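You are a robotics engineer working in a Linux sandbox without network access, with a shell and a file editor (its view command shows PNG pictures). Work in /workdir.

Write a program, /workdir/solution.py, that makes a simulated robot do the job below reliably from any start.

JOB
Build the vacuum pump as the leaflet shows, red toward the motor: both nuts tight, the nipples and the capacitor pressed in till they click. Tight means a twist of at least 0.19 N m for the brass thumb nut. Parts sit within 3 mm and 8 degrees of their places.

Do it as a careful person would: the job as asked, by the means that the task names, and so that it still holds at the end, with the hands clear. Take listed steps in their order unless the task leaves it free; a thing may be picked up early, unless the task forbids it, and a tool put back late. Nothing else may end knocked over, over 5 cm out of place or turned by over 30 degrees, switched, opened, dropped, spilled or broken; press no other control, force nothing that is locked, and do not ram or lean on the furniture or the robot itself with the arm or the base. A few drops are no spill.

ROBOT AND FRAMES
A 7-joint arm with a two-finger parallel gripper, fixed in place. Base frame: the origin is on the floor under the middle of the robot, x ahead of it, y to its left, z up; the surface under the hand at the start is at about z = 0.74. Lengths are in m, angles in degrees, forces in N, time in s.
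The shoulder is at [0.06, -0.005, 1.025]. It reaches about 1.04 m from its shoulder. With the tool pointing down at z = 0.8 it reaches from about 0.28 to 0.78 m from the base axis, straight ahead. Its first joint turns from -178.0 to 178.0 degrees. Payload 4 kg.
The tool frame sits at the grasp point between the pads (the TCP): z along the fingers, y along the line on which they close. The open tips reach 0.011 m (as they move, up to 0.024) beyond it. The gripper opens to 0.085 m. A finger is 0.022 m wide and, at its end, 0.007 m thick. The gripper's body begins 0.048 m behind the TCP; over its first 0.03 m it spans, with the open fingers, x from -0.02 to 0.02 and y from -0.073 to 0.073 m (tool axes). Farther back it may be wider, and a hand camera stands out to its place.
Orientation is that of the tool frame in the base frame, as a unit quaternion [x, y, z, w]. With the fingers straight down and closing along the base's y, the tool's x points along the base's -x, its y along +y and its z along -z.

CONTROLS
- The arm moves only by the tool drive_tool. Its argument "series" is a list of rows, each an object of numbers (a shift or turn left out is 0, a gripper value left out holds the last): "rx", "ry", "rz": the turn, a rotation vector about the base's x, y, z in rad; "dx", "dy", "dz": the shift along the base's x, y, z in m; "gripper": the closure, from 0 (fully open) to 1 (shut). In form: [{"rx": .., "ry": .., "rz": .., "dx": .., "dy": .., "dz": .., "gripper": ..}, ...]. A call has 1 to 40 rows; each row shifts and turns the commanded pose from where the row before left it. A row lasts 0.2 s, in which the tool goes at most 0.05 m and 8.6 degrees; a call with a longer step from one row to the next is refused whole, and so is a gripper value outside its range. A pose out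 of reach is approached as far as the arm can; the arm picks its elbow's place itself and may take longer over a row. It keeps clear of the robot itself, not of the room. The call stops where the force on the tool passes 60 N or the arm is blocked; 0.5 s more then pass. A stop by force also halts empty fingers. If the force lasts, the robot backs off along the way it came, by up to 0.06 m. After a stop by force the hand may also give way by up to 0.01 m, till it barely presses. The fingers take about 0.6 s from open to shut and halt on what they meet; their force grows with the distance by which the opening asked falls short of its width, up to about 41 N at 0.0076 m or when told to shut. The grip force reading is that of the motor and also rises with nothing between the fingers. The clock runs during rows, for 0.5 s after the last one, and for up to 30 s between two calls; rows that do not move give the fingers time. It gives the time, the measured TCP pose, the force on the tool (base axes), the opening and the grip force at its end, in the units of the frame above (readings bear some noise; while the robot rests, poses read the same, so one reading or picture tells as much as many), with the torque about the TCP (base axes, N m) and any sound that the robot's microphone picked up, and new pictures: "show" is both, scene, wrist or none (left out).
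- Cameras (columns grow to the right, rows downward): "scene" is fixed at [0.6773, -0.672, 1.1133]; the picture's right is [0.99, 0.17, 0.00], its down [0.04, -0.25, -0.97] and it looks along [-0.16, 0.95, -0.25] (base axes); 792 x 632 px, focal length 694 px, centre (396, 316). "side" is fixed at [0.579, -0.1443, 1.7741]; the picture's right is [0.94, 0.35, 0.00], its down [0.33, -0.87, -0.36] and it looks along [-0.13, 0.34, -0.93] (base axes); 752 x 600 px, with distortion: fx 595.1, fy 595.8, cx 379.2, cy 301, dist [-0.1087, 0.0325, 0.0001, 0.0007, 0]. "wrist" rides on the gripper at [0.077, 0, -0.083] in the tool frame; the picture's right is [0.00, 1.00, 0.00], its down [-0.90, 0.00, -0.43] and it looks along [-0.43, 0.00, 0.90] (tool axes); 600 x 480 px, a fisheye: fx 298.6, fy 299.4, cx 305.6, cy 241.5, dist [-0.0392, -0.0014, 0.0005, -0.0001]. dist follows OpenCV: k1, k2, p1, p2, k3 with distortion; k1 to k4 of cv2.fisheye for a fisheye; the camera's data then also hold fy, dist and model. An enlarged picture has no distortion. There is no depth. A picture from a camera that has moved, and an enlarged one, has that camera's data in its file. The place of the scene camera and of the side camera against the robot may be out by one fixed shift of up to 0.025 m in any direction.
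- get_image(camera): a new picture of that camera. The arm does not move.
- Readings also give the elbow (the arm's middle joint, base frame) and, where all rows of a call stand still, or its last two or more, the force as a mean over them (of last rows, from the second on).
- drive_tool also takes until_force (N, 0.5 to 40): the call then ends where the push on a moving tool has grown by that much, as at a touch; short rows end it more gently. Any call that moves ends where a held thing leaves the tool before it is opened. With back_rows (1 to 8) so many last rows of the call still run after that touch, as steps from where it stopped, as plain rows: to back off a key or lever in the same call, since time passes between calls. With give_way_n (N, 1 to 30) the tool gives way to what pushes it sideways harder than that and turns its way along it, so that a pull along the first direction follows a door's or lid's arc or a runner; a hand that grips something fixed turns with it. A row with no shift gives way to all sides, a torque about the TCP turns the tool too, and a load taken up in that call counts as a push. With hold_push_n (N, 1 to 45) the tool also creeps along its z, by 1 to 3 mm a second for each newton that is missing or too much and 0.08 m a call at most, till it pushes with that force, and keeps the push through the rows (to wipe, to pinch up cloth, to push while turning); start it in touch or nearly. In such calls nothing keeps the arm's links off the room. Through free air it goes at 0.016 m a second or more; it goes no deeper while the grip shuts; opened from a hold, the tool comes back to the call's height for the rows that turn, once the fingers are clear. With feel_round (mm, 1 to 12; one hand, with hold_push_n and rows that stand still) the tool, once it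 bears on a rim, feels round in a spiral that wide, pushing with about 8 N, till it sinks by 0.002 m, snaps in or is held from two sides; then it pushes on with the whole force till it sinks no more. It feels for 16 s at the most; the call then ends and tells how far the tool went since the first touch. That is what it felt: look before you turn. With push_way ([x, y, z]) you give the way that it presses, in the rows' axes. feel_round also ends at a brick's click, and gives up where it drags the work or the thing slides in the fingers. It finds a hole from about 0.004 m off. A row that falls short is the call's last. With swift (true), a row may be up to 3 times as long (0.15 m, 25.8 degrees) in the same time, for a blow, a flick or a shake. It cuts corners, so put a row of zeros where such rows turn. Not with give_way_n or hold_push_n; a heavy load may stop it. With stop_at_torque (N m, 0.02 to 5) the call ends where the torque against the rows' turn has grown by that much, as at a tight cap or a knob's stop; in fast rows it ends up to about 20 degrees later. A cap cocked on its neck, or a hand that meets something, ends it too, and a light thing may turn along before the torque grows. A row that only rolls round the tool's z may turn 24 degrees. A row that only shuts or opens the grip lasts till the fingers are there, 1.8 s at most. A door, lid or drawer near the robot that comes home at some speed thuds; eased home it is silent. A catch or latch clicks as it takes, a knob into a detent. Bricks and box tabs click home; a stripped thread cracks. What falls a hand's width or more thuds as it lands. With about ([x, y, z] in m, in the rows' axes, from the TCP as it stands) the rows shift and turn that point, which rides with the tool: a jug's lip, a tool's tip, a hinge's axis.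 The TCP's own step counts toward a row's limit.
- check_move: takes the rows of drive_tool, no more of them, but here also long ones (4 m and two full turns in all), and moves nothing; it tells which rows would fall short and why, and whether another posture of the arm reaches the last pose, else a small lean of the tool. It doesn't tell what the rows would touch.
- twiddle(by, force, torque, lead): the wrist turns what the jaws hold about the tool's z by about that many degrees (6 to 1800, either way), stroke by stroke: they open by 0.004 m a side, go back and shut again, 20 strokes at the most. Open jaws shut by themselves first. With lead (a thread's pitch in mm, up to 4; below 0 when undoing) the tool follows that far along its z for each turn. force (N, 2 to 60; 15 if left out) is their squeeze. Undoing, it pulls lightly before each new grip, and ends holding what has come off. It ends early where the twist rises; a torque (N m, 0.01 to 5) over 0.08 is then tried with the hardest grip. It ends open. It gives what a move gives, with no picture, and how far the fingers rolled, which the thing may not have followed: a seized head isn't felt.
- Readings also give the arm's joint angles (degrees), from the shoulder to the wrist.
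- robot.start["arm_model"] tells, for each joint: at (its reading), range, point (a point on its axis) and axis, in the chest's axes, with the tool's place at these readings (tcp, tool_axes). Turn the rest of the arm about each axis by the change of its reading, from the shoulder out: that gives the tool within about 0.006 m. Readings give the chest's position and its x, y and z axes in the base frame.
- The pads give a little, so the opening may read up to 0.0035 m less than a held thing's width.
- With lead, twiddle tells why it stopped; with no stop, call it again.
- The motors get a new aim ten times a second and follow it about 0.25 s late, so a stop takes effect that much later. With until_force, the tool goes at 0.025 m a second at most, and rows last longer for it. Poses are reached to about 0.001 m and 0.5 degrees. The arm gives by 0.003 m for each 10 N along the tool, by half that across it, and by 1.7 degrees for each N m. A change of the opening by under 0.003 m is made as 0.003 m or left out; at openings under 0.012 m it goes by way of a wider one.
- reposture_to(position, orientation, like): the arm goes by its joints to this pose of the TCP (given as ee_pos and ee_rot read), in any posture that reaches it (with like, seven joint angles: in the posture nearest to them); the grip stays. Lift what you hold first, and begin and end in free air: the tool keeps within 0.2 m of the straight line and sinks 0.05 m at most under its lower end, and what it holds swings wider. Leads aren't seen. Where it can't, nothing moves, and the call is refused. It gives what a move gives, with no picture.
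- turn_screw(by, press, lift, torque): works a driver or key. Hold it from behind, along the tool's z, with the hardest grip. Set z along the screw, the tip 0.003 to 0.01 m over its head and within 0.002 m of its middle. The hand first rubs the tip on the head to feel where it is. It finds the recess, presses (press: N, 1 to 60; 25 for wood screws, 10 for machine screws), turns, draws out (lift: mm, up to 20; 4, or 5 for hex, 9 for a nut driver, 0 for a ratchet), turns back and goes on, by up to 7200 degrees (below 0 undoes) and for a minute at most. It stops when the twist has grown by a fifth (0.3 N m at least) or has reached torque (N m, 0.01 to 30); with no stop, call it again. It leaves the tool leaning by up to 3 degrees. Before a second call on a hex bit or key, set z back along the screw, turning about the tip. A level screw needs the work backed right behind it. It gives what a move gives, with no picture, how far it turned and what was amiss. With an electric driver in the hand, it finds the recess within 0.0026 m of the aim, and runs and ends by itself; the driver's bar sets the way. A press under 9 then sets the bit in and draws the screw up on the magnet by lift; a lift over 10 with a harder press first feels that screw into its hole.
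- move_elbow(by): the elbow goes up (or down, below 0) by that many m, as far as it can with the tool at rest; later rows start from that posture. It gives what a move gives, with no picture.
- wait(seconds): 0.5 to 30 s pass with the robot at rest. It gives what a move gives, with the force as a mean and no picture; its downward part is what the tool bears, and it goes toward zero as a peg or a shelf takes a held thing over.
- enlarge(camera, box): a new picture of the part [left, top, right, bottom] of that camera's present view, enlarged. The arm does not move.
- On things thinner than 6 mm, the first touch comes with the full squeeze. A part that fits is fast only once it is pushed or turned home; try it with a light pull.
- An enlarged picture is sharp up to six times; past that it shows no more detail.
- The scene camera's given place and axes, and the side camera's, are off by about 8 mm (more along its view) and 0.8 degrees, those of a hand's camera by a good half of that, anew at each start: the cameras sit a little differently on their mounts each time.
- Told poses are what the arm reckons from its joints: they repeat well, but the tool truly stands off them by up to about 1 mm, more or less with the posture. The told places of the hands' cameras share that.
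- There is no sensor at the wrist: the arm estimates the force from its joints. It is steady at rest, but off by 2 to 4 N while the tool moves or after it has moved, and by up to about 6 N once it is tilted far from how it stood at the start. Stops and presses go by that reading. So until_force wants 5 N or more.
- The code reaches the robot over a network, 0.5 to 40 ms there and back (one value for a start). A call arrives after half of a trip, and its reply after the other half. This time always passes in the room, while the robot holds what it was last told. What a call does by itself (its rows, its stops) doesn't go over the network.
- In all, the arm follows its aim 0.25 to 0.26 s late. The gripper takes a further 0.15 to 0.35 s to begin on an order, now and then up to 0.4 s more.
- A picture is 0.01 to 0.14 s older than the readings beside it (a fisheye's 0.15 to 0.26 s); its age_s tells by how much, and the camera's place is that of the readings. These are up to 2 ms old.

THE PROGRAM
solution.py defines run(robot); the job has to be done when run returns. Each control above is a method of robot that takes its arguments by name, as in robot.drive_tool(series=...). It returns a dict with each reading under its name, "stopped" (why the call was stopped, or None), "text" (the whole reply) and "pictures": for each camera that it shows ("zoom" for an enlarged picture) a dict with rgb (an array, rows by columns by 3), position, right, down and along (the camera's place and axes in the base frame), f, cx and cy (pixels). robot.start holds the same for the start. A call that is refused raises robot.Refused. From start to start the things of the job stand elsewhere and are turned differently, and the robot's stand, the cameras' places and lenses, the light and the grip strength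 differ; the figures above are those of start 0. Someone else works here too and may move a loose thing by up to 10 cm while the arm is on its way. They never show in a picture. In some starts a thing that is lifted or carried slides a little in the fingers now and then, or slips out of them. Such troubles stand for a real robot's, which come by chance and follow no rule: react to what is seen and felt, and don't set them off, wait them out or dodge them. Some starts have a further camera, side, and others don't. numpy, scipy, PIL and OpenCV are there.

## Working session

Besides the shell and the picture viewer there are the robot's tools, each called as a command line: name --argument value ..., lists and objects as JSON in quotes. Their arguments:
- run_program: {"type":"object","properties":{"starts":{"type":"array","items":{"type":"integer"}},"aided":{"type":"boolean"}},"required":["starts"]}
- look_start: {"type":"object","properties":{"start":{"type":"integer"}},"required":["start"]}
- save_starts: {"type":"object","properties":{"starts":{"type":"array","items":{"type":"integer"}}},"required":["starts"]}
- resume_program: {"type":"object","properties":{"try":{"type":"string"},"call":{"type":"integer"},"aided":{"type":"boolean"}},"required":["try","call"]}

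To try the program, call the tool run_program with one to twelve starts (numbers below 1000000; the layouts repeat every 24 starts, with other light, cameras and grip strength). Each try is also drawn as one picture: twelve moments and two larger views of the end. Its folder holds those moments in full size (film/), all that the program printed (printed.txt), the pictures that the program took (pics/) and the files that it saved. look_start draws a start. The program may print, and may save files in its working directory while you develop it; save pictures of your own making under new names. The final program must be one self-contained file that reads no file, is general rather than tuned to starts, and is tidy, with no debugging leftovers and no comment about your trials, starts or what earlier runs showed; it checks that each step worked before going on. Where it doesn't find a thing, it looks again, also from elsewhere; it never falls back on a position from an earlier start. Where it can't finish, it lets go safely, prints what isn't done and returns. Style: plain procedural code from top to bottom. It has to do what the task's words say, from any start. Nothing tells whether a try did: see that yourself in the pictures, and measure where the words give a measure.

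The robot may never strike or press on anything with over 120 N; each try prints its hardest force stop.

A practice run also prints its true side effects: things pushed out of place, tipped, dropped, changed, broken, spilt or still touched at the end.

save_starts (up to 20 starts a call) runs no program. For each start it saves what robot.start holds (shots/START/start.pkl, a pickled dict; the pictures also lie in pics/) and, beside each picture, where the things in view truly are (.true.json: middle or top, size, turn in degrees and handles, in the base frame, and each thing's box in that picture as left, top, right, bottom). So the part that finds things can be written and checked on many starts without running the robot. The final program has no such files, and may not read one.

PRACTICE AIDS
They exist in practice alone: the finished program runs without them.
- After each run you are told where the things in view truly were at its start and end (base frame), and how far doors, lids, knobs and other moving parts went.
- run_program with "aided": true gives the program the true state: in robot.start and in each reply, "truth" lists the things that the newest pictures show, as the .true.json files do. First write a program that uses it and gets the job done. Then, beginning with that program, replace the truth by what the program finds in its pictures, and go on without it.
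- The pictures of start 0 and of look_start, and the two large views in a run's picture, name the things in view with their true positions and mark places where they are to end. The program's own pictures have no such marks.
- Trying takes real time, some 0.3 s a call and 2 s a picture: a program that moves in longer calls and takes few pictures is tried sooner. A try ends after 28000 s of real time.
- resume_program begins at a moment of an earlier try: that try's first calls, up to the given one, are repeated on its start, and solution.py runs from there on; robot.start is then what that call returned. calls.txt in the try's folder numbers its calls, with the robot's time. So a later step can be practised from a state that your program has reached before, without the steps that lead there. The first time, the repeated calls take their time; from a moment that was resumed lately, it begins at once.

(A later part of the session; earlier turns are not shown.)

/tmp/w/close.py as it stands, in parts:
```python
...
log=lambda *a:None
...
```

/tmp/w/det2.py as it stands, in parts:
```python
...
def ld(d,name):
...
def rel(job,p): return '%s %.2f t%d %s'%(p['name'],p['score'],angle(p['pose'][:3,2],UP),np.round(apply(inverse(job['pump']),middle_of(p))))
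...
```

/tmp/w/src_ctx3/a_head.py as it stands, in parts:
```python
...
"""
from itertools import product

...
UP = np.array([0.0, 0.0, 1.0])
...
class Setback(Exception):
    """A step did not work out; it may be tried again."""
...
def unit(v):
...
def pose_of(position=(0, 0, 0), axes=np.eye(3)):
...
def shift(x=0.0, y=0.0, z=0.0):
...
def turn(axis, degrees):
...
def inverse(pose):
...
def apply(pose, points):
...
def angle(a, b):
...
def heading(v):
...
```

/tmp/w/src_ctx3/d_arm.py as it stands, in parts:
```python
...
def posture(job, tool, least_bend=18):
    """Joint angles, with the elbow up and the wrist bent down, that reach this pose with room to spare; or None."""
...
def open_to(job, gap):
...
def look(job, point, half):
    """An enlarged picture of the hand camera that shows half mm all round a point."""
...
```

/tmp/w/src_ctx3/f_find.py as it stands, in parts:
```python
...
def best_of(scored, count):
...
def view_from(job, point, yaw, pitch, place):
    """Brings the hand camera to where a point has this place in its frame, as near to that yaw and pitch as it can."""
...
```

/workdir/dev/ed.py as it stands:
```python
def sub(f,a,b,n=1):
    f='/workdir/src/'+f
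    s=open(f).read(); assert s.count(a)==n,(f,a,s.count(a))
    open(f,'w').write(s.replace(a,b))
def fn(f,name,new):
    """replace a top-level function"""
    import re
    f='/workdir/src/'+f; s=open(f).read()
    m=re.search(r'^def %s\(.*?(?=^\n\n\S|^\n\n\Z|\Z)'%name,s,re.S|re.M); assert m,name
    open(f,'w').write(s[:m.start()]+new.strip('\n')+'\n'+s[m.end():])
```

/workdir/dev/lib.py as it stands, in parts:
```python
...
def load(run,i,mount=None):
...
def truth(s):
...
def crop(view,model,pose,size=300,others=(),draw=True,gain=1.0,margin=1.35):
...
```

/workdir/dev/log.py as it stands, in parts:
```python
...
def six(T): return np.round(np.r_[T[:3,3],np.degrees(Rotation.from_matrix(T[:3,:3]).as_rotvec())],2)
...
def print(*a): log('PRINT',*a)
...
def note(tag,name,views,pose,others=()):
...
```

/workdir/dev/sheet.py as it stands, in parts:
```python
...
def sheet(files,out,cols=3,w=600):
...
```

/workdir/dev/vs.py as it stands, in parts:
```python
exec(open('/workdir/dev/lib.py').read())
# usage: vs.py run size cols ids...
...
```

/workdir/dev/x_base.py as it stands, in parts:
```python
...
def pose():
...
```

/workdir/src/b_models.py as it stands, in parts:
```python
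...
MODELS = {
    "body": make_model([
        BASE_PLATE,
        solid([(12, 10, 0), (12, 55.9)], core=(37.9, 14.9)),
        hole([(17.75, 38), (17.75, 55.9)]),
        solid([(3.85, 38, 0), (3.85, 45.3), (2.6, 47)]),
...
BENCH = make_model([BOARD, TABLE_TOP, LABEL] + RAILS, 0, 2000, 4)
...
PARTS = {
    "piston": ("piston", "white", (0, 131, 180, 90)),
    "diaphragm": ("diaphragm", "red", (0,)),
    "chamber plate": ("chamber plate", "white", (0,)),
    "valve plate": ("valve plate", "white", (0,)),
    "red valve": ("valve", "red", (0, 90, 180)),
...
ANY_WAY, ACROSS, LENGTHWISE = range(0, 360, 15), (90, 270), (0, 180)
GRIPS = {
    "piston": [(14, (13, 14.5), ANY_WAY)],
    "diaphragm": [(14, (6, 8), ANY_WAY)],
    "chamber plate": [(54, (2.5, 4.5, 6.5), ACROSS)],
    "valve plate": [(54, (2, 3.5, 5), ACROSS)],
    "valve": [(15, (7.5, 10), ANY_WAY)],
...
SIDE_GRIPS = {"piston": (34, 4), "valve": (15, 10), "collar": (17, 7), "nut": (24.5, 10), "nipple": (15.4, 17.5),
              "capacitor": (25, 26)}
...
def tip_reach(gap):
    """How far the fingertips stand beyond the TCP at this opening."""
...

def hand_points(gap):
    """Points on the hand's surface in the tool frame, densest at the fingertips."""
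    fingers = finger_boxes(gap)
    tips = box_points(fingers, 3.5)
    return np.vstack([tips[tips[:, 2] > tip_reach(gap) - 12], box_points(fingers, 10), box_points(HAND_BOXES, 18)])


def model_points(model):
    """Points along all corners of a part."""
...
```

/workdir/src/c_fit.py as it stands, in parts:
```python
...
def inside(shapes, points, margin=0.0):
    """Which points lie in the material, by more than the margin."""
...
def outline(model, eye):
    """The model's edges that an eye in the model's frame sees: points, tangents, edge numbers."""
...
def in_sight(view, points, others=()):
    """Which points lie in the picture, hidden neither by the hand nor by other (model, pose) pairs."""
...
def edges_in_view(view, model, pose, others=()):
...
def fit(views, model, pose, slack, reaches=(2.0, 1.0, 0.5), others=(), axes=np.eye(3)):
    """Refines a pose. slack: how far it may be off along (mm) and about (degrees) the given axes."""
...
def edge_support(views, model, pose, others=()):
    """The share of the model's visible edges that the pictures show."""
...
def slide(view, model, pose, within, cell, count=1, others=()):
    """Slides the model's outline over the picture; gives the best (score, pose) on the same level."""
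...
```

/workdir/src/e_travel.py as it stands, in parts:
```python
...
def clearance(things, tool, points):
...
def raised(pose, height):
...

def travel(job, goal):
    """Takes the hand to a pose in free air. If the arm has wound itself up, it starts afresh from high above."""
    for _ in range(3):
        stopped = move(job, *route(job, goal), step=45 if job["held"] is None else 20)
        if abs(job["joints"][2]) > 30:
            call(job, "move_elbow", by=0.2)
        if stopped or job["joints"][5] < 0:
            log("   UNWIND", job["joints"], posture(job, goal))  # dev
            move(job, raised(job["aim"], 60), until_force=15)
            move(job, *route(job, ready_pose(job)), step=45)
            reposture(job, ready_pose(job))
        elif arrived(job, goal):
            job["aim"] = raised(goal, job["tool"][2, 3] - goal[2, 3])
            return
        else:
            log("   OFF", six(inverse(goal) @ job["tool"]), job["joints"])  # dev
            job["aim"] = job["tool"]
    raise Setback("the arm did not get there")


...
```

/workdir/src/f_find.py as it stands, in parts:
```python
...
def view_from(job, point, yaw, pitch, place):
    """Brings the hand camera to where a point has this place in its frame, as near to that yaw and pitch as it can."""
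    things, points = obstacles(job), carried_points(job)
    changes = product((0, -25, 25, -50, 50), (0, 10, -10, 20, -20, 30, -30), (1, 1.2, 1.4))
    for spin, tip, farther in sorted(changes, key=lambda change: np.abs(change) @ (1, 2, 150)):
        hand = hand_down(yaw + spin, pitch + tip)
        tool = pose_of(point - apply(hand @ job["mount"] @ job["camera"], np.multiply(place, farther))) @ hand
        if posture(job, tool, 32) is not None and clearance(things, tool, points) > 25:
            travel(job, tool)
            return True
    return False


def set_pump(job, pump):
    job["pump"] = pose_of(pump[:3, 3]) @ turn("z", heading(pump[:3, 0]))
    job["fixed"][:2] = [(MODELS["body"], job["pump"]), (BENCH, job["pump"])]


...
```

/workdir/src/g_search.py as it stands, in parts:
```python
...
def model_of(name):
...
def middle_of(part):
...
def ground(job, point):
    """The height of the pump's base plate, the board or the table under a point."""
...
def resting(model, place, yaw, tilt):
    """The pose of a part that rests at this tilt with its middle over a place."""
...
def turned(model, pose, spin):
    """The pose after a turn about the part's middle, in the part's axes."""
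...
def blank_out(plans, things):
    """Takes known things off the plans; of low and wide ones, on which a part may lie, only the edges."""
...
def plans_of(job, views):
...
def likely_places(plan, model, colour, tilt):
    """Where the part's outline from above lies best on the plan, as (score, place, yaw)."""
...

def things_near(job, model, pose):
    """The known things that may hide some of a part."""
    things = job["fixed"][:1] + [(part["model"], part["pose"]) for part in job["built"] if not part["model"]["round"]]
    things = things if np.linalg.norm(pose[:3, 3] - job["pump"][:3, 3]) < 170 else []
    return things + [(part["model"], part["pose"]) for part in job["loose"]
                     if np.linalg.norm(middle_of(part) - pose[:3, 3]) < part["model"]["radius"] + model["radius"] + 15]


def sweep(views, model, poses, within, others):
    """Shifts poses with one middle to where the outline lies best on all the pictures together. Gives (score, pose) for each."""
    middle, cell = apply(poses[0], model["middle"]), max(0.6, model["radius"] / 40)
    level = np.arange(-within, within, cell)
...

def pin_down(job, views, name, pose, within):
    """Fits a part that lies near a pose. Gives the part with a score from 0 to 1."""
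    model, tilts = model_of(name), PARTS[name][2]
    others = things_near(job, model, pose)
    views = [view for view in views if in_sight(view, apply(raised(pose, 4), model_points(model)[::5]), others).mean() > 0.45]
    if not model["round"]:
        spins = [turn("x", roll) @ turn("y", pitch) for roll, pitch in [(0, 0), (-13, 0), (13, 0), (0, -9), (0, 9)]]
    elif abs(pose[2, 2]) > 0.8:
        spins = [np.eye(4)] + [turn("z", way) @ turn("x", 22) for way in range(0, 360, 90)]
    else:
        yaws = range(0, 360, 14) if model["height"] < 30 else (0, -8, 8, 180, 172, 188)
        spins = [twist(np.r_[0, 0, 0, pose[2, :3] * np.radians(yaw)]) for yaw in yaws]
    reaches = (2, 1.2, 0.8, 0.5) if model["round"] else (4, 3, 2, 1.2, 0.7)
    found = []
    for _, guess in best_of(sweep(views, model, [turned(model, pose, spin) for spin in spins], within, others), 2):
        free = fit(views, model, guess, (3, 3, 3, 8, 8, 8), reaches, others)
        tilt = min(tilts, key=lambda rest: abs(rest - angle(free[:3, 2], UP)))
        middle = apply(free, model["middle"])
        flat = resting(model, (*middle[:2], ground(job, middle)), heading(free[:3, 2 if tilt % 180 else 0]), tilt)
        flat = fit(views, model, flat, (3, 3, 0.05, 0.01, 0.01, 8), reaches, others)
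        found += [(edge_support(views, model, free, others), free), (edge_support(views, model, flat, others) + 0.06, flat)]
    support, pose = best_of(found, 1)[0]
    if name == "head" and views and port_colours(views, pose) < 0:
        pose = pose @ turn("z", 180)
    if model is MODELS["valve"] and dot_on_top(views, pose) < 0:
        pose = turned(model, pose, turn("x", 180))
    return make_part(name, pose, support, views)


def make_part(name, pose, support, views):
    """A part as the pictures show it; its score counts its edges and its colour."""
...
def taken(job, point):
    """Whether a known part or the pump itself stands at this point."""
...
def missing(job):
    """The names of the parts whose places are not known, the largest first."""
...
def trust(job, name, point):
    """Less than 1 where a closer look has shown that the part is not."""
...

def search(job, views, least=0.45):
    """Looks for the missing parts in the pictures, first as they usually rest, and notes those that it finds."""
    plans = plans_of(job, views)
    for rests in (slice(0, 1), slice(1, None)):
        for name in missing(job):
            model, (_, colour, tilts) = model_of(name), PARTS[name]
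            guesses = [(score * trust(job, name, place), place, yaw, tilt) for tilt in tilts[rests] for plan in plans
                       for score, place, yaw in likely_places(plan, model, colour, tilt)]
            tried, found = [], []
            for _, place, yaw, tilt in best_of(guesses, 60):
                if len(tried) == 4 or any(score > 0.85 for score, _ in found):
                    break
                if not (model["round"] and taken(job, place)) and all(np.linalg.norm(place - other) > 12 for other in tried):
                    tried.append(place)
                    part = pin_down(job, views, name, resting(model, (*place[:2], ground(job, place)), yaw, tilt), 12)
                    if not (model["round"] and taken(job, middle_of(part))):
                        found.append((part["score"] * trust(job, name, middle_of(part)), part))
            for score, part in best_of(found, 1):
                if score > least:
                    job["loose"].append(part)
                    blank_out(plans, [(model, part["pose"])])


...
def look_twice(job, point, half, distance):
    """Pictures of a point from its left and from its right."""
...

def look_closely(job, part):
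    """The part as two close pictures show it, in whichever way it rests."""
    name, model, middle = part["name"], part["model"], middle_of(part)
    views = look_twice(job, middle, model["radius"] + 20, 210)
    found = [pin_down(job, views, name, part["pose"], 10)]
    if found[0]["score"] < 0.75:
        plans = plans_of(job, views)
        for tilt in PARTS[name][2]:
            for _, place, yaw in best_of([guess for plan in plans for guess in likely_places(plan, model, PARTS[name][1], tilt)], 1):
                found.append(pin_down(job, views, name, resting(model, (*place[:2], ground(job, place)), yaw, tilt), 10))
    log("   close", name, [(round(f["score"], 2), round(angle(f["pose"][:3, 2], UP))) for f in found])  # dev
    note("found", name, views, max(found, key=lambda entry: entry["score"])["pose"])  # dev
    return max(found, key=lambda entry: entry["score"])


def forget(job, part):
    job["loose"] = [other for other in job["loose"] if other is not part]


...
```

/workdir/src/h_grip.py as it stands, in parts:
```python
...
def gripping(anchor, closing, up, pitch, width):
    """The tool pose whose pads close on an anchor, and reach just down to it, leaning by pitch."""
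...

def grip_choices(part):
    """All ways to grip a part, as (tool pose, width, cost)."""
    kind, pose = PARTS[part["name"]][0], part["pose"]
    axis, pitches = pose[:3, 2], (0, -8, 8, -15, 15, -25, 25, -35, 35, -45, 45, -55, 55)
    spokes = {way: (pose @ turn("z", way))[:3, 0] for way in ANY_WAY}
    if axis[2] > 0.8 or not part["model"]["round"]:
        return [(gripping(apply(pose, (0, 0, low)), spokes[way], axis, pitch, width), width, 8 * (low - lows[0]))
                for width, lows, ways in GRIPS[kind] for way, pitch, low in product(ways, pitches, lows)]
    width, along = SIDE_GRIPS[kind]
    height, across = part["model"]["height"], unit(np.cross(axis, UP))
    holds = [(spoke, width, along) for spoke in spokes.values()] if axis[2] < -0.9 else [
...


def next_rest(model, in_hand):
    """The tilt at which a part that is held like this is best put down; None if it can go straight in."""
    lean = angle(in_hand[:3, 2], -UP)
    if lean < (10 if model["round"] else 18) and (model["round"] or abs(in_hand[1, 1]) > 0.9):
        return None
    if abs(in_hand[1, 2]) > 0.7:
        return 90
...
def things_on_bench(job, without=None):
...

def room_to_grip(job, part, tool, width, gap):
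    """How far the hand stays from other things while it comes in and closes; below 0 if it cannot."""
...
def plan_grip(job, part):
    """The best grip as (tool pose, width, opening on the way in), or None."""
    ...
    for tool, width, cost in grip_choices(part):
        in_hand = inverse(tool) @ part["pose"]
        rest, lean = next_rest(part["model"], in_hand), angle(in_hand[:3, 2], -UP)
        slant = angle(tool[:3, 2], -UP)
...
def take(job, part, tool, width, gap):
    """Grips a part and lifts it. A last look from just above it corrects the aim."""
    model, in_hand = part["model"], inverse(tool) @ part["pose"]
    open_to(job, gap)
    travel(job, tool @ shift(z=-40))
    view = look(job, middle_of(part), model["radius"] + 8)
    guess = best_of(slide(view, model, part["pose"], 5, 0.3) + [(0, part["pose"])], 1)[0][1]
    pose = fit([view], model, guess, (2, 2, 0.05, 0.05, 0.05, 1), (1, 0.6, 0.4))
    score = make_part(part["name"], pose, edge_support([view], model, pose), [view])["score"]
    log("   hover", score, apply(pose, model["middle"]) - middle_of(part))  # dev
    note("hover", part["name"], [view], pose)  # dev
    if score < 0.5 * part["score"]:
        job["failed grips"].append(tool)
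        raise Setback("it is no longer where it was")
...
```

```bash
cd /workdir && python3 - <<'E'
exec(open('/workdir/dev/ed.py').read())
sub('g_search.py','''        found += [(edge_support(views, model, free, others), free), (edge_support(views, model, flat, others) + 0.06, flat)]
''','''        found += [(likelihood(views, model, free, others), free), (1.08 * likelihood(views, model, flat, others), flat)]
''')
sub('g_search.py','''def pin_down(''','''def likelihood(views, model, pose, others):
    """The edge support of a pose, lessened if other things hide most of it; 0 if it lies inside one of them."""
    for other, place in others:
        if inside(other["shapes"], apply(inverse(place) @ pose, model_points(model)), 1.5).mean() > 0.1:
            return 0.0
    seen, whole = (sum(len(edges_in_view(view, model, pose, things)[0]) for view in views) for things in (others, ()))
    return edge_support(views, model, pose, others) * min(1, seen / (0.6 * whole + 1))


def pin_down(''')
s=open('/workdir/src/g_search.py').read(); import re
s=re.sub(r'def taken\(.*?\n\n\n','',s,1,re.S); open('/workdir/src/g_search.py','w').write(s)
fn('g_search.py','search','''
def search(job, views, least=0.45):
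    """Looks for the missing parts in the pictures and notes those that it finds, the plain cases first."""
    plans = plans_of(job, views)
    for rests, enough in ((1, max(least, 0.6)), (None, least)):
        for name in missing(job):
            score, part = best_of(candidates(job, views, plans, name, PARTS[name][2][:rests]) + [(0, None)], 1)[0]
            if score > enough:
                job["loose"].append(part)
                blank_out(plans, [(part["model"], part["pose"])])
''')
sub('g_search.py','''def search(''','''def candidates(job, views, plans, name, tilts):
    """Fits a part to its likeliest places at each of the tilts. Gives (score, part) pairs."""
    model, found = model_of(name), []
    for tilt in tilts:
        guesses = [(score * trust(job, name, place), place, yaw) for plan in plans
                   for score, place, yaw in likely_places(plan, model, PARTS[name][1], tilt)]
        tried = []
        for _, place, yaw in best_of(guesses, 40):
            if len(tried) == 4 or any(score > 0.88 for score, _ in found):
                break
            if all(np.linalg.norm(place - other) > 9 for other in tried):
                tried.append(place)
                part = pin_down(job, views, name, resting(model, (*place[:2], ground(job, place)), yaw, tilt), 12)
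                found.append((part["score"] * trust(job, name, middle_of(part)), part))
    return found


def search(''')
fn('g_search.py','look_closely','''
def look_closely(job, part):
    """The part as close pictures show it, in whichever way it rests. If two leave doubt, two more are taken."""
    name, model, middle = part["name"], part["model"], middle_of(part)
    views = look_twice(job, middle, model["radius"] + 20, 210)
    seen = pin_down(job, views, name, part["pose"], 10)
    if seen["score"] < 0.8:
        seen = best_of(candidates(job, views, plans_of(job, views), name, PARTS[name][2]) + [(seen["score"], seen)], 1)[0][1]
    log("   close", name, seen["score"], round(angle(seen["pose"][:3, 2], UP)))  # dev
    if 0.35 < seen["score"] < 0.7:
        middle, yaw = middle_of(seen), heading(middle - job["shoulder"])
        views += [look(job, middle, model["radius"] + 20) for pitch, place in [(0, (0, -30, 210)), (40, (0, -80, 210))]
                  if view_from(job, middle, yaw, pitch, place)]
        seen = pin_down(job, views, name, seen["pose"], 6)
        log("   closer", name, seen["score"], round(angle(seen["pose"][:3, 2], UP)))  # dev
    note("found", name, views, seen["pose"])  # dev
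    return seen
''')
E
python3 /tmp/w/close.py collar 015_start3 | cut -c1-1200; python3 /tmp/w/det.py 1 2 5 6 8 11
```

```text
015_start3 27 collar 0.84 | collar 1.00 | collar 0.20 t89 v99 DIFF 82.6 97 [-13. 76.  8.] y48 | collar 0.00 t90 v103 DIFF 15.3 178 [ 35. 133. -1.] y44 | collar 0.92 t90 v119 DIFF 35.5 177 [ 12. -53.  8.] y45 | collar 0.74 t89 v123 DIFF 0.0 179 [ 12. -53.  8.] y45 | collar 0.80 t90 | collar 0.00 t92 v141 DIFF 83.6 175 [-51. 23. 19.] y44 | collar 0.68 t94 v143 DIFF 105.1 113 [23. 79. 10.] y44 | collar 0.96 t72 v159 DIFF 63.6 151 [-27. 72.  1.] y44 | collar 0.00 t90 v175 DIFF 32.3 97 [-57. 17. 18.] y45 | collar 0.14 t91 v179 DIFF 70.7 69 [116. -59.  7.] y59 | collar 0.79 t97 v195 DIFF 85.3 171 [-35. 79.  3.] y45 | collar 0.71 t94 v197 DIFF 62.7 173 [ 5. 79. 9.] y44 | collar 0.43 t90 v213 DIFF 47.7 6 [ 193. -229.  -2.] y44 | collar 0.18 t84 v217 DIFF 22.7 8 [ 297. -227.  -0.] y46 | collar 0.42 t93 v233 DIFF 74.2 171 [-78. 69. 20.] y44 | collar 0.42 t76 v235 DIFF 83.3 79 [-15. 80.  6.] y44 | collar 0.00 t92 v251 DIFF 72.7 175 [-40. 23. 18.] y45 | collar 0.25 t86 v253 DIFF 58.3 67 [52. 28. 20.] y140 | collar 0.40 t89 v269 DIFF 27.5 179 [-373. -175.  8.] y44
start 1 13.4 ['red nipple']
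piston 1.03 0.8 w14 | diaphra 0.94 t13/13 1.6 s15 w14 | chamber 0.93 1.5 w54 | valve p 0.91 1.1 w54 | red val 0.93 0.3 w15 | blue va 0.97 0.6 w15 | gasket 0.96 1.0 w54 | head 0.97 1.1 w54 | collar 0.89 1.3 w17 | collar 1.05 1.1 w17 | nut 0.90 t6/0 1.0 s6 w24 | nut 0.88 t12/0 1.7 s12 w24 | blue ni 0.62 t90/90 1.1 s45 w15+11 0 | capacit 0.84 t90/90 1.6 w25 90
start 2 15.6 []
piston 0.97 1.1 w14 | diaphra 1.01 1.0 w14 | chamber 0.90 t7/8 1.8 s27 w54 0 | valve p 0.93 t4/0 2.2 s8 w54 | red val 1.04 0.8 w15 | blue va 0.92 1.7 w15 | gasket 0.95 2.1 w54 | head 0.95 1.5 w54 | collar 0.94 1.9 w17 | collar 0.92 2.0 s14 w17 0 | nut 0.92 2.5 s24 w24 0 | nut 0.91 t24/24 1.6 s24 w24 | red nip 0.52 t90/90 2.0 w15+11 90 | blue ni 0.58 t89/90 1.6 w15+11 90 | capacit 0.82 t90/90 2.3 s45 w25 0
start 5 15.3 []
piston 0.99 1.0 w14 | diaphra 0.85 t2/3 0.9 s2 w14 | chamber 0.97 0.6 w54 | valve p 1.02 0.6 w54 | red val 0.94 0.4 w15 | blue va 0.98 0.7 w15 | gasket 0.94 t1/0 1.4 s1 w54 | head 0.98 0.4 s8 w54 | collar 0.93 0.3 w17 | collar 0.77 0.6 s24 w17 0 | nut 0.93 t8/0 1.6 s8 w24 | nut 0.87 t4/0 0.2 s4 w24 | red nip 0.58 t90/90 1.1 w15+11 90 | blue ni 0.60 t90/90 0.8 s45 w15+11 0 | capacit 0.79 t90/90 1.2 s34 w25 90
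start 6 12.8 []
piston 1.00 0.6 w14 | diaphra 1.01 0.7 w14 | chamber 0.98 0.7 w54 | valve p 1.01 0.8 w54 | red val 0.95 1.2 w15 | blue va 0.94 1.3 w15 | gasket 0.97 1.3 w54 | head 0.95 1.0 w54 | collar 0.92 1.5 w17 | collar 0.90 0.4 w17 | nut 0.88 0.8 w24 | nut 0.91 0.8 w24 | red nip 0.60 t90/90 0.6 s34 w15+11 0 | blue ni 0.68 t90/90 0.9 w15+11 90 | capacit 0.88 t90/90 0.3 w25 90
start 8 15.7 []
piston 0.90 0.5 w14 | diaphra 0.80 t9/10 0.8 s25 w14 0 | chamber 1.01 0.7 w54 | valve p 1.03 0.7 w54 | red val 0.94 0.4 w15 | blue va 0.95 0.4 w15 | gasket 0.96 0.5 w54 | head 0.97 0.5 w54 | collar 0.96 0.3 w17 | collar 0.83 t83/0 WRONG s45 w17 0 | nut 0.87 t4/0 0.9 s4 w24 | nut 0.85 0.4 w24 | red nip 0.68 t90/90 0.9 w15+11 90 | blue ni 0.59 t90/90 1.0 s45 w15+11 0 | capacit 0.69 t90/90 0.3 s45 w25 0
start 11 13.5 []
piston 0.95 0.6 w14 | diaphra 1.02 1.1 w14 | chamber 0.99 1.1 w54 | valve p 0.86 1.0 w54 | red val 0.99 1.0 w15 | blue va 0.97 1.3 w15 | gasket 0.96 0.7 w54 | head 0.95 1.3 w54 | collar 0.94 0.8 w17 | collar 0.93 1.2 w17 | nut 0.88 0.6 w24 | nut 0.86 t10/0 2.1 s10 w24 | red nip 0.60 t90/90 1.0 w15+11 90 | blue ni 0.55 t90/90 0.4 w15+11 90 | capacit 0.66 t89/90 1.7 w25 90<stdin>:16: DeprecationWarning: 'count' is passed as positional argument
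```

```bash
cd /workdir && cat > /tmp/w/t.py <<'E'
__name__='x'; exec(open('/tmp/w/det2.py').read())
d='/workdir/runs/015_start3'
job=ld(d,'job9'); m=MODELS['collar']; ims=[]
V=[load(d,i) for i in (159,160)]
s,p=best_of(candidates(job,V,plans_of(job,V),'collar',(90,)),1)[0]; print(rel(job,p),len(p['views']))
ims+=[crop(v,m,p['pose'],250,things_near(job,m,p['pose']),margin=2.2) for v in V]
for s,name in ((8,'collar'),(1,'red nipple')):
    d='/workdir/runs/010_start%d'%s
    P,mo,n=pickle.load(open(d+'/cal.pkl','rb')); job=ld(d,'job'); job['false finds']=[]
    V=[load(d,n+k,mo) for k in range(1,13)]; search(job,V); m=model_of(name)
    print([(nm,np.round(apply(inverse(job['pump']),c)),t['tilt']) for nm,c,t in truth(s) if nm==name],[rel(job,p) for p in job['loose'] if p['name']==name])
    if s==8:
        p=[p for p in job['loose'] if p['name']==name][1]; ims+=[crop(v,m,p['pose'],250,margin=2.5) for v in p['views'][:2]]
    else:
        c=[c for nm,c,t in truth(s) if nm==name][0]; pose=pose_of(c-m['middle'])
        ims+=[crop(v,m,pose,250,margin=2.5,draw=False) for v in V if in_sight(v,c[None])[0]][:4]
        print([rel(job,p) for _,p in candidates(job,V,plans_of(job,V),name,(90,))])
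sheet(ims,'/tmp/w/a.png',4,250)
E
python3 /tmp/w/t.py
```

```text
collar 0.69 t72 [-26.  79.   9.] 1
[('collar', array([-32., 155.,  -2.]), 90), ('collar', array([233., -88.,   4.]), 0)] ['collar 0.96 t0 [233. -88.   4.]', 'collar 0.46 t25 [-32. 148.  -4.]']
[('red nipple', array([308.,  56.,   8.]), 90)] []
['red nipple 0.25 t90 [305.  66.   8.]', 'red nipple 0.24 t97 [305.  67.   8.]', 'red nipple 0.20 t90 [315.  58.   8.]', 'red nipple 0.25 t90 [304.  66.   8.]']
```

View /tmp/w/a.png

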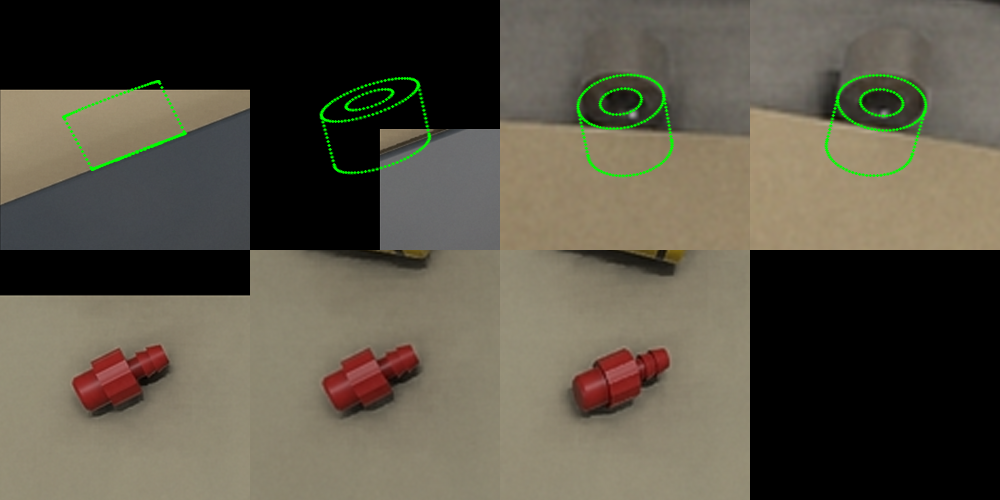

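```bash
cd /workdir && python3 - <<'E'
exec(open('/workdir/dev/ed.py').read())
sub('g_search.py','''    seen, whole = (sum(len(edges_in_view(view, model, pose, things)[0]) for view in views) for things in (others, ()))
    return edge_support(views, model, pose, others) * min(1, seen / (0.6 * whole + 1))
''','''    seen = [in_sight(view, apply(pose, outline(model, apply(inverse(pose), view["camera"][:3, 3]))[0]), others).mean()
            for view in views]
    return edge_support(views, model, pose, others) * min(1, sum(seen) / 1.3)
''')
sub('g_search.py','lessened if other things hide most of it; 0 if it lies inside one of them','lessened if the pictures show little of it; 0 if it lies inside another thing')
sub('g_search.py','if model["height"] < 30 else','if model["height"] < 40 else')
fn('g_search.py','things_near','''
def things_near(job, model, pose):
    """The known things that may hide some of a part."""
    parts = [part for part in job["loose"]
             if np.linalg.norm(middle_of(part) - pose[:3, 3]) < part["model"]["radius"] + model["radius"] + 15]
    things = [(BENCH, raised(job["pump"], -1.5))]
    if np.linalg.norm(pose[:3, 3] - job["pump"][:3, 3]) < 170:
        parts += [part for part in job["built"] if not part["model"]["round"]]
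        things += job["fixed"][:1]
    return things + [(part["model"], part["pose"]) for part in parts]
''')
fn('g_search.py','candidates','''
def candidates(job, views, plans, name, tilts):
    """Fits a part to its likeliest places at each of the tilts. Gives (score, part) pairs."""
    model, tried, found = model_of(name), [], []
    for count, tilt in enumerate(tilts):
        guesses = [(score * trust(job, name, place), place, yaw) for plan in plans
                   for score, place, yaw in likely_places(plan, model, PARTS[name][1], tilt)]
        for _, place, yaw in best_of(guesses, 40):
            if len(tried) == 4 + 3 * count or any(score > 0.85 for score, _ in found):
                break
            if all(np.linalg.norm(place - other) > 9 for other in tried):
                tried.append(place)
                for rest in tilts:
                    part = pin_down(job, views, name, resting(model, (*place[:2], ground(job, place)), yaw, rest), 12)
                    found.append((part["score"] * trust(job, name, middle_of(part)), part))
    return found
''')
E
python3 /tmp/w/close.py collar 015_start3 | cut -c1-1200; python3 /tmp/w/det.py 1 8 2
```

```text
015_start3 64 collar 0.84 | collar 1.00 | collar 0.08 t90 v99 DIFF 82.9 97 [-14. 78. 16.] y46 | collar 0.00 t90 v103 DIFF 15.3 178 [ 35. 133. -1.] y44 | collar 0.84 t89 v119 DIFF 35.5 2 [ 12. -53.  8.] y45 | collar 0.76 t89 v123 DIFF 0.0 179 [ 12. -53.  8.] y45 | collar 0.80 t90 | collar 0.00 t94 v141 DIFF 75.9 5 [-28. 68. 23.] y44 | collar 0.48 t85 v143 DIFF 105.1 66 [23. 79. 10.] y44 | collar 0.47 t72 v159 DIFF 68.6 151 [-26. 79.  9.] y44 | collar 0.00 t90 v175 DIFF 32.3 97 [-57. 17. 18.] y45 | collar 0.13 t91 v179 DIFF 70.7 69 [116. -59.  7.] y59 | collar 0.48 t106 v195 DIFF 105.1 162 [-61. 79.  8.]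 y44 | collar 0.48 t85 v197 DIFF 60.4 6 [11. 79. 10.] y44 | collar 0.43 t89 v213 DIFF 47.7 173 [ 193. -229.  -2.] y44 | collar 0.18 t84 v217 DIFF 22.7 8 [ 297. -227.  -0.] y46 | collar 0.42 t93 v233 DIFF 74.2 171 [-78. 69. 20.] y44 | collar 0.36 t92 v235 DIFF 83.1 95 [-17. 72. 43.] y45 | collar 0.00 t94 v251 DIFF 80.0 6 [-33. 68. 22.] y44 | collar 0.48 t85 v253 DIFF 98.7 68 [40. 68. 19.] y44 | collar 0.40 t90 v269 DIFF 27.5 0 [-373. -175.  8.] y44
start 1 19.7 []
piston 1.03 0.8 w14 | diaphra 0.94 t13/13 1.6 s13 w14 | chamber 0.93 1.5 w54 | valve p 0.91 1.1 w54 | red val 0.93 0.3 w15 | blue va 0.97 0.6 w15 | gasket 0.96 1.0 w54 | head 0.97 1.1 w54 | collar 0.89 1.3 w17 | collar 0.81 1.1 w17 | nut 0.90 t6/0 1.0 s6 w24 | nut 0.88 t12/0 1.7 s12 w24 | red nip 0.49 t90/90 1.5 w15+11 90 | blue ni 0.62 t90/90 1.1 s45 w15+11 0 | capacit 0.84 t90/90 1.6 w25 90
start 8 19.6 []
piston 0.90 0.5 w14 | diaphra 0.80 t9/10 0.8 s25 w14 0 | chamber 1.01 0.7 w54 | valve p 1.03 0.7 w54 | red val 0.94 0.4 w15 | blue va 0.95 0.4 w15 | gasket 0.96 0.5 w54 | head 0.97 0.5 w54 | collar 0.96 0.3 w17 | collar 0.82 t83/0 WRONG s45 w17 0 | nut 0.87 t4/0 0.9 s4 w24 | nut 0.85 0.4 w24 | red nip 0.68 t90/90 0.9 w15+11 90 | blue ni 0.59 t90/90 1.0 s45 w15+11 0 | capacit 0.69 t90/90 0.3 s45 w25 0
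start 2 23.9 []
piston 0.97 1.1 w14 | diaphra 1.01 1.0 w14 | chamber 0.93 t7/8 1.6 s27 w54 0 | valve p 0.95 t2/0 2.0 s2 w54 | red val 1.04 0.8 w15 | blue va 0.92 1.7 w15 | gasket 0.96 2.2 w54 | head 0.95 1.5 w54 | collar 0.94 1.9 w17 | collar 0.92 2.0 s14 w17 0 | nut 0.93 2.5 s24 w24 0 | nut 0.91 t24/24 1.6 s24 w24 | red nip 0.52 t90/90 2.0 w15+11 90 | blue ni 0.58 t89/90 1.6 w15+11 90 | capacit 0.82 t90/90 2.3 s45 w25 0
```

```bash
cd /workdir && python3 - <<'E'
exec(open('/workdir/dev/ed.py').read())
sub('a_head.py','from itertools import product','from functools import lru_cache\nfrom itertools import product')
sub('b_models.py','def hand_points(gap):','@lru_cache(maxsize=64)\ndef hand_points(gap):')
fn('h_grip.py','grip_choices','''
def holds_on(part):
    """Where the pads can bear on a part, as (a point between them, how far they reach below it, closing, up, width, cost)."""
    kind, pose, height = PARTS[part["name"]][0], part["pose"], part["model"]["height"]
    axis, spokes = pose[:3, 2], {way: (pose @ turn("z", way))[:3, 0] for way in ANY_WAY}
    if axis[2] > 0.8 or not part["model"]["round"]:
        return [(apply(pose, (0, 0, low + 3)), 3, spokes[way], axis, width, 8 * (low - lows[0]))
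                for width, lows, ways in GRIPS[kind] for way, low in product(ways, lows)]
    (width, along), across = SIDE_GRIPS[kind], unit(np.cross(axis, UP))
    ways = [(spoke, width, along) for spoke in spokes.values()] if axis[2] < -0.9 else [
        (across, width, along), (-across, width, along), (axis, height, height / 2), (-axis, height, height / 2)]
    return [(apply(pose, (0, 0, along)), depth, closing, unit(UP - closing * closing[2]), width,
             30 - 3 * depth + 60 * abs(closing @ axis)) for (closing, width, along), depth in product(ways, (10, 6.8, 5, 3.5))]


def grip_choices(part):
    """All ways to grip a part, as (tool pose, width, cost)."""
    choices, is_round = [], part["model"]["round"]
    pitches = (0, -8, 8, -15, 15, -25, 25, -35, 35, -45, 45, -55, 55)
    for (point, depth, closing, up, width, cost), pitch in product(holds_on(part), pitches):
        centred, way = gripping(point - depth * up, closing, up, pitch, width), np.cross(closing, up)
        for aside in (0, -1, 1, -2, 2):
            tool = pose_of(aside * (4.5 if is_round else 11) * way) @ centred
            x, _, z = apply(inverse(tool), point)
            if (abs(x) < 9.5 and z < tip_reach(width) - 1.5) or aside == 0 or width == 54:
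                choices.append((tool, width, cost + 20 * abs(aside)))
    return choices


def seen_from_hand(part, tool):
    """A part's pose in the tool frame. A collar is the same both ways up, and counts as upright as can be."""
    in_hand = inverse(tool) @ part["pose"]
    return turned(part["model"], in_hand, turn("x", 180)) if part["name"] == "collar" and in_hand[2, 2] > 0 else in_hand
''')
sub('h_grip.py','''    if lean < (10 if model["round"] else 18) and (model["round"] or abs(in_hand[1, 1]) > 0.9):
        return None
''','''    aside = abs(apply(in_hand, model["middle"])[0])
    if lean < 10 + leeway and aside < 3.5 + leeway / 3 if model["round"] else lean < 18 + leeway and abs(in_hand[1, 1]) > 0.9:
        return None
''')
sub('h_grip.py','def next_rest(model, in_hand):','def next_rest(model, in_hand, leeway=0):')
fn('h_grip.py','room_to_grip','''
@lru_cache(maxsize=64)
def coming_in(width, gap):
    """The points that the hand passes while it comes in and closes."""
    return np.vstack([hand_points(width)] + [hand_points(gap) - back * UP for back in (0, 8, 18, 32)])


def room_to_grip(job, part, tool, width, gap):
    """How far the hand stays from other things while it comes in and closes; below 0 if it cannot."""
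    for points in (coming_in(width, gap)[::23], coming_in(width, gap)):
        room = clearance(things_on_bench(job, part), tool, points) - 1
        if room < 0 or clearance([job["fixed"][1]], tool, points) < 0.5:
            return -1
    return -1 if any(posture(job, pose) is None for pose in (tool, tool @ shift(z=-40), raised(tool, 40))) else room
''')
sub('h_grip.py','''        in_hand = inverse(tool) @ part["pose"]
        rest, lean''','''        in_hand = seen_from_hand(part, tool)
        rest, lean''')
sub('h_grip.py','''    model, in_hand = part["model"], inverse(tool) @ part["pose"]
    open_to(job, gap)''','''    model, in_hand = part["model"], seen_from_hand(part, tool)
    part["pose"] = tool @ in_hand
    open_to(job, gap)''')
sub('h_grip.py','''    guess = best_of(slide(view, model, part["pose"], 5, 0.3) + [(0, part["pose"])], 1)[0][1]
    pose = fit([view], model, guess, (2, 2, 0.05, 0.05, 0.05, 1), (1, 0.6, 0.4))
    score = make_part(part["name"], pose, edge_support([view], model, pose), [view])["score"]
''','''    others = [thing for thing in things_near(job, model, part["pose"]) if thing[1] is not part["pose"]]
    guess = best_of(slide(view, model, part["pose"], 5, 0.3, others=others) + [(0, part["pose"])], 1)[0][1]
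    pose = fit([view], model, guess, (2, 2, 0.05, 0.05, 0.05, 1), (1, 0.6, 0.4), others)
    score = make_part(part["name"], pose, edge_support([view], model, pose, others), [view])["score"]
''')
sub('h_grip.py','''    if score < 0.5 * part["score"]:
''','''    if in_sight(view, apply(part["pose"], model_points(model)), others).mean() < 0.3:
        pose = part["pose"]
    elif score < 0.5 * part["score"]:
''')
sub('f_find.py','''            travel(job, tool)
            return True
''','''            return try_travel(job, tool)
''')
sub('e_travel.py','def travel(job, goal):','def try_travel(job, goal):')
sub('e_travel.py','''            return
        else:''','''            return True
        else:''')
sub('e_travel.py','''    raise Setback("the arm did not get there")
''','''    return False


def travel(job, goal):
    if not try_travel(job, goal):
        raise Setback("the arm did not get there")
''')
E
sed -i "s|^exec(open('/workdir/dev/lib.py').read())|__name__='x'; exec(open('/tmp/w/det2.py').read())|; s|job=pickle.load(open(d+'/job.pkl','rb'))|job=ld(d,'job')|; s|else 'WRONG'|else 'WRONG '+rel(job,f)|" /tmp/w/det.py; python3 /tmp/w/det.py 8 5
cat > /tmp/w/t.py <<'E'
__name__='x'; exec(open('/tmp/w/det2.py').read())
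d='/workdir/runs/015_start3'
job=ld(d,'job9'); job['loose']=[]
for name,xy,yaw,tilt in [('collar',(12,-53),90,90),('collar',(12,-48),90,90),('collar',(12,-52),0,90),('collar',(12,-52),0,0),('collar',(0,-36),0,0),('collar',(0,37),0,0),('collar',(0,50),0,0),('collar',(-55,40),0,0),('collar',(-90,-30),0,0),('nut',(0,41),0,0),('red valve',(0,36),0,90),('gasket',(0,-120),0,0),('gasket',(0,57),0,0)]:
    m=model_of(name); pl=apply(job['pump'],(*xy,0))
    p={'name':name,'model':m,'pose':resting(m,(*pl[:2],ground(job,pl)),heading(job['pump'][:3,0])+yaw,tilt)}
    t=time.time(); g=plan_grip(job,p)
    print(name,xy,yaw,tilt,round(time.time()-t,1),g and (round(angle(g[0][:3,2],-UP)),g[1:],np.round(apply(inverse(g[0]),middle_of(p))),next_rest(m,seen_from_hand(p,g[0]))))
E
python3 /tmp/w/t.py
```

```text
start 8 15.9 []
piston 0.90 0.5 w14 | diaphra 0.80 t9/10 0.8 s25 w14 0 | chamber 1.01 0.7 w54 | valve p 1.03 0.7 w54 | red val 0.94 0.4 w15 | blue va 0.95 0.4 w15 | gasket 0.96 0.5 w54 | head 0.97 0.5 w54 | collar 0.96 0.3 w17 | collar 0.60 t25/90 8.3 s6 w17 0 | nut 0.87 t4/0 0.9 s4 w24 | nut 0.85 0.4 w24 | red nip 0.68 t90/90 0.9 w15+11 90 | blue ni 0.59 t90/90 1.0 s45 w15+11 0 | capacit 0.69 t90/90 0.3 s45 w25 0
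start 5 21.2 []
piston 0.99 1.0 w14 | diaphra 0.85 t2/3 0.9 s2 w14 | chamber 0.97 0.6 w54 | valve p 1.02 0.6 w54 | red val 0.94 0.4 w15 | blue va 0.98 0.7 w15 | gasket 0.94 t1/0 1.4 s1 w54 | head 0.98 0.4 s8 w54 | collar 0.93 0.4 w17 | collar 0.77 0.6 s24 w17 0 1s | nut 0.87 t4/0 0.2 s4 w24 | nut 0.87 0.9 w24 | red nip 0.58 t90/90 1.1 w15+11 90 | blue ni 0.60 t90/90 0.8 s45 w15+11 0 | capacit 0.79 t90/90 1.2 s34 w25 90
collar (12, -53) 90 90 1.1 (8, (17, 29), array([ 6.,  0., 20.]), np.float64(24.000000000000014))
collar (12, -48) 90 90 1.3 None
collar (12, -52) 0 90 1.0 (8, (9, 21), array([ 8.,  0., 20.]), 90)
collar (12, -52) 0 0 2.9 (0, (17, 29), array([ 4., -0., 24.]), 0)
collar (0, -36) 0 0 2.1 None
collar (0, 37) 0 0 1.9 None
collar (0, 50) 0 0 0.4 (0, (17, 29), array([ 0.,  0., 24.]), None)
collar (-55, 40) 0 0 2.4 None
collar (-90, -30) 0 0 2.0 (0, (17, 23), array([ 9.,  0., 24.]), 0)
nut (0, 41) 0 0 1.3 (0, (24.5, 36.5), array([-9.,  0., 23.]), 0)
red valve (0, 36) 0 90 1.1 (8, (15, 27), array([-8.,  0., 22.]), 90)
gasket (0, -120) 0 0 0.1 (0, (54, 66), array([ 0.,  0., 20.]), None)
gasket (0, 57) 0 0 0.7 None
```

```bash
cd /workdir && cat > /tmp/w/t.py <<'E'
__name__='x'; exec(open('/tmp/w/det2.py').read())
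d='/workdir/runs/015_start3'
job=ld(d,'job9'); job['loose']=[]
name='collar'; m=model_of(name); pl=apply(job['pump'],(0,37,0))
p={'name':name,'model':m,'pose':resting(m,(*pl[:2],ground(job,pl)),heading(job['pump'][:3,0]),0)}
R=[]
for tool,w,c in grip_choices(p):
    cl=[clearance([t],tool,coming_in(w,w+6)) for t in things_on_bench(job)]
    R.append((min(cl),int(np.argmin(cl)),np.round(six(inverse(job['pump'])@tool)[:3]),np.round(inverse(job['pump'])[:3,:3]@tool[:3,2],2),np.round(inverse(job['pump'])[:3,:3]@tool[:3,0],2),posture(job,tool) is not None))
for r in best_of(R,6): print(r)
print(six(job['pump']))
E
python3 /tmp/w/t.py
```

```text
(np.float64(-0.5296104201604752), 4, array([ 0., 46., 36.]), array([-0., -0., -1.]), array([ 0., -1.,  0.]), True)
(np.float64(-0.5296104201604752), 4, array([ 0., 46., 38.]), array([-0., -0., -1.]), array([ 0., -1.,  0.]), True)
(np.float64(-0.5296104201604752), 4, array([ 0., 46., 36.]), array([ 0., -0., -1.]), array([0., 1., 0.]), True)
(np.float64(-0.5296104201604752), 4, array([ 0., 46., 38.]), array([ 0., -0., -1.]), array([0., 1., 0.]), True)
(np.float64(-1.3715287270208822), 0, array([ 0., 52., 34.]), array([-0.  , -0.82, -0.57]), array([ 0.  , -0.57,  0.82]), False)
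(np.float64(-1.3715287270208822), 0, array([ 0., 52., 37.]), array([-0.  , -0.82, -0.57]), array([ 0.  , -0.57,  0.82]), False)
[528.89 207.36 749.62   0.     0.   -45.03]
```

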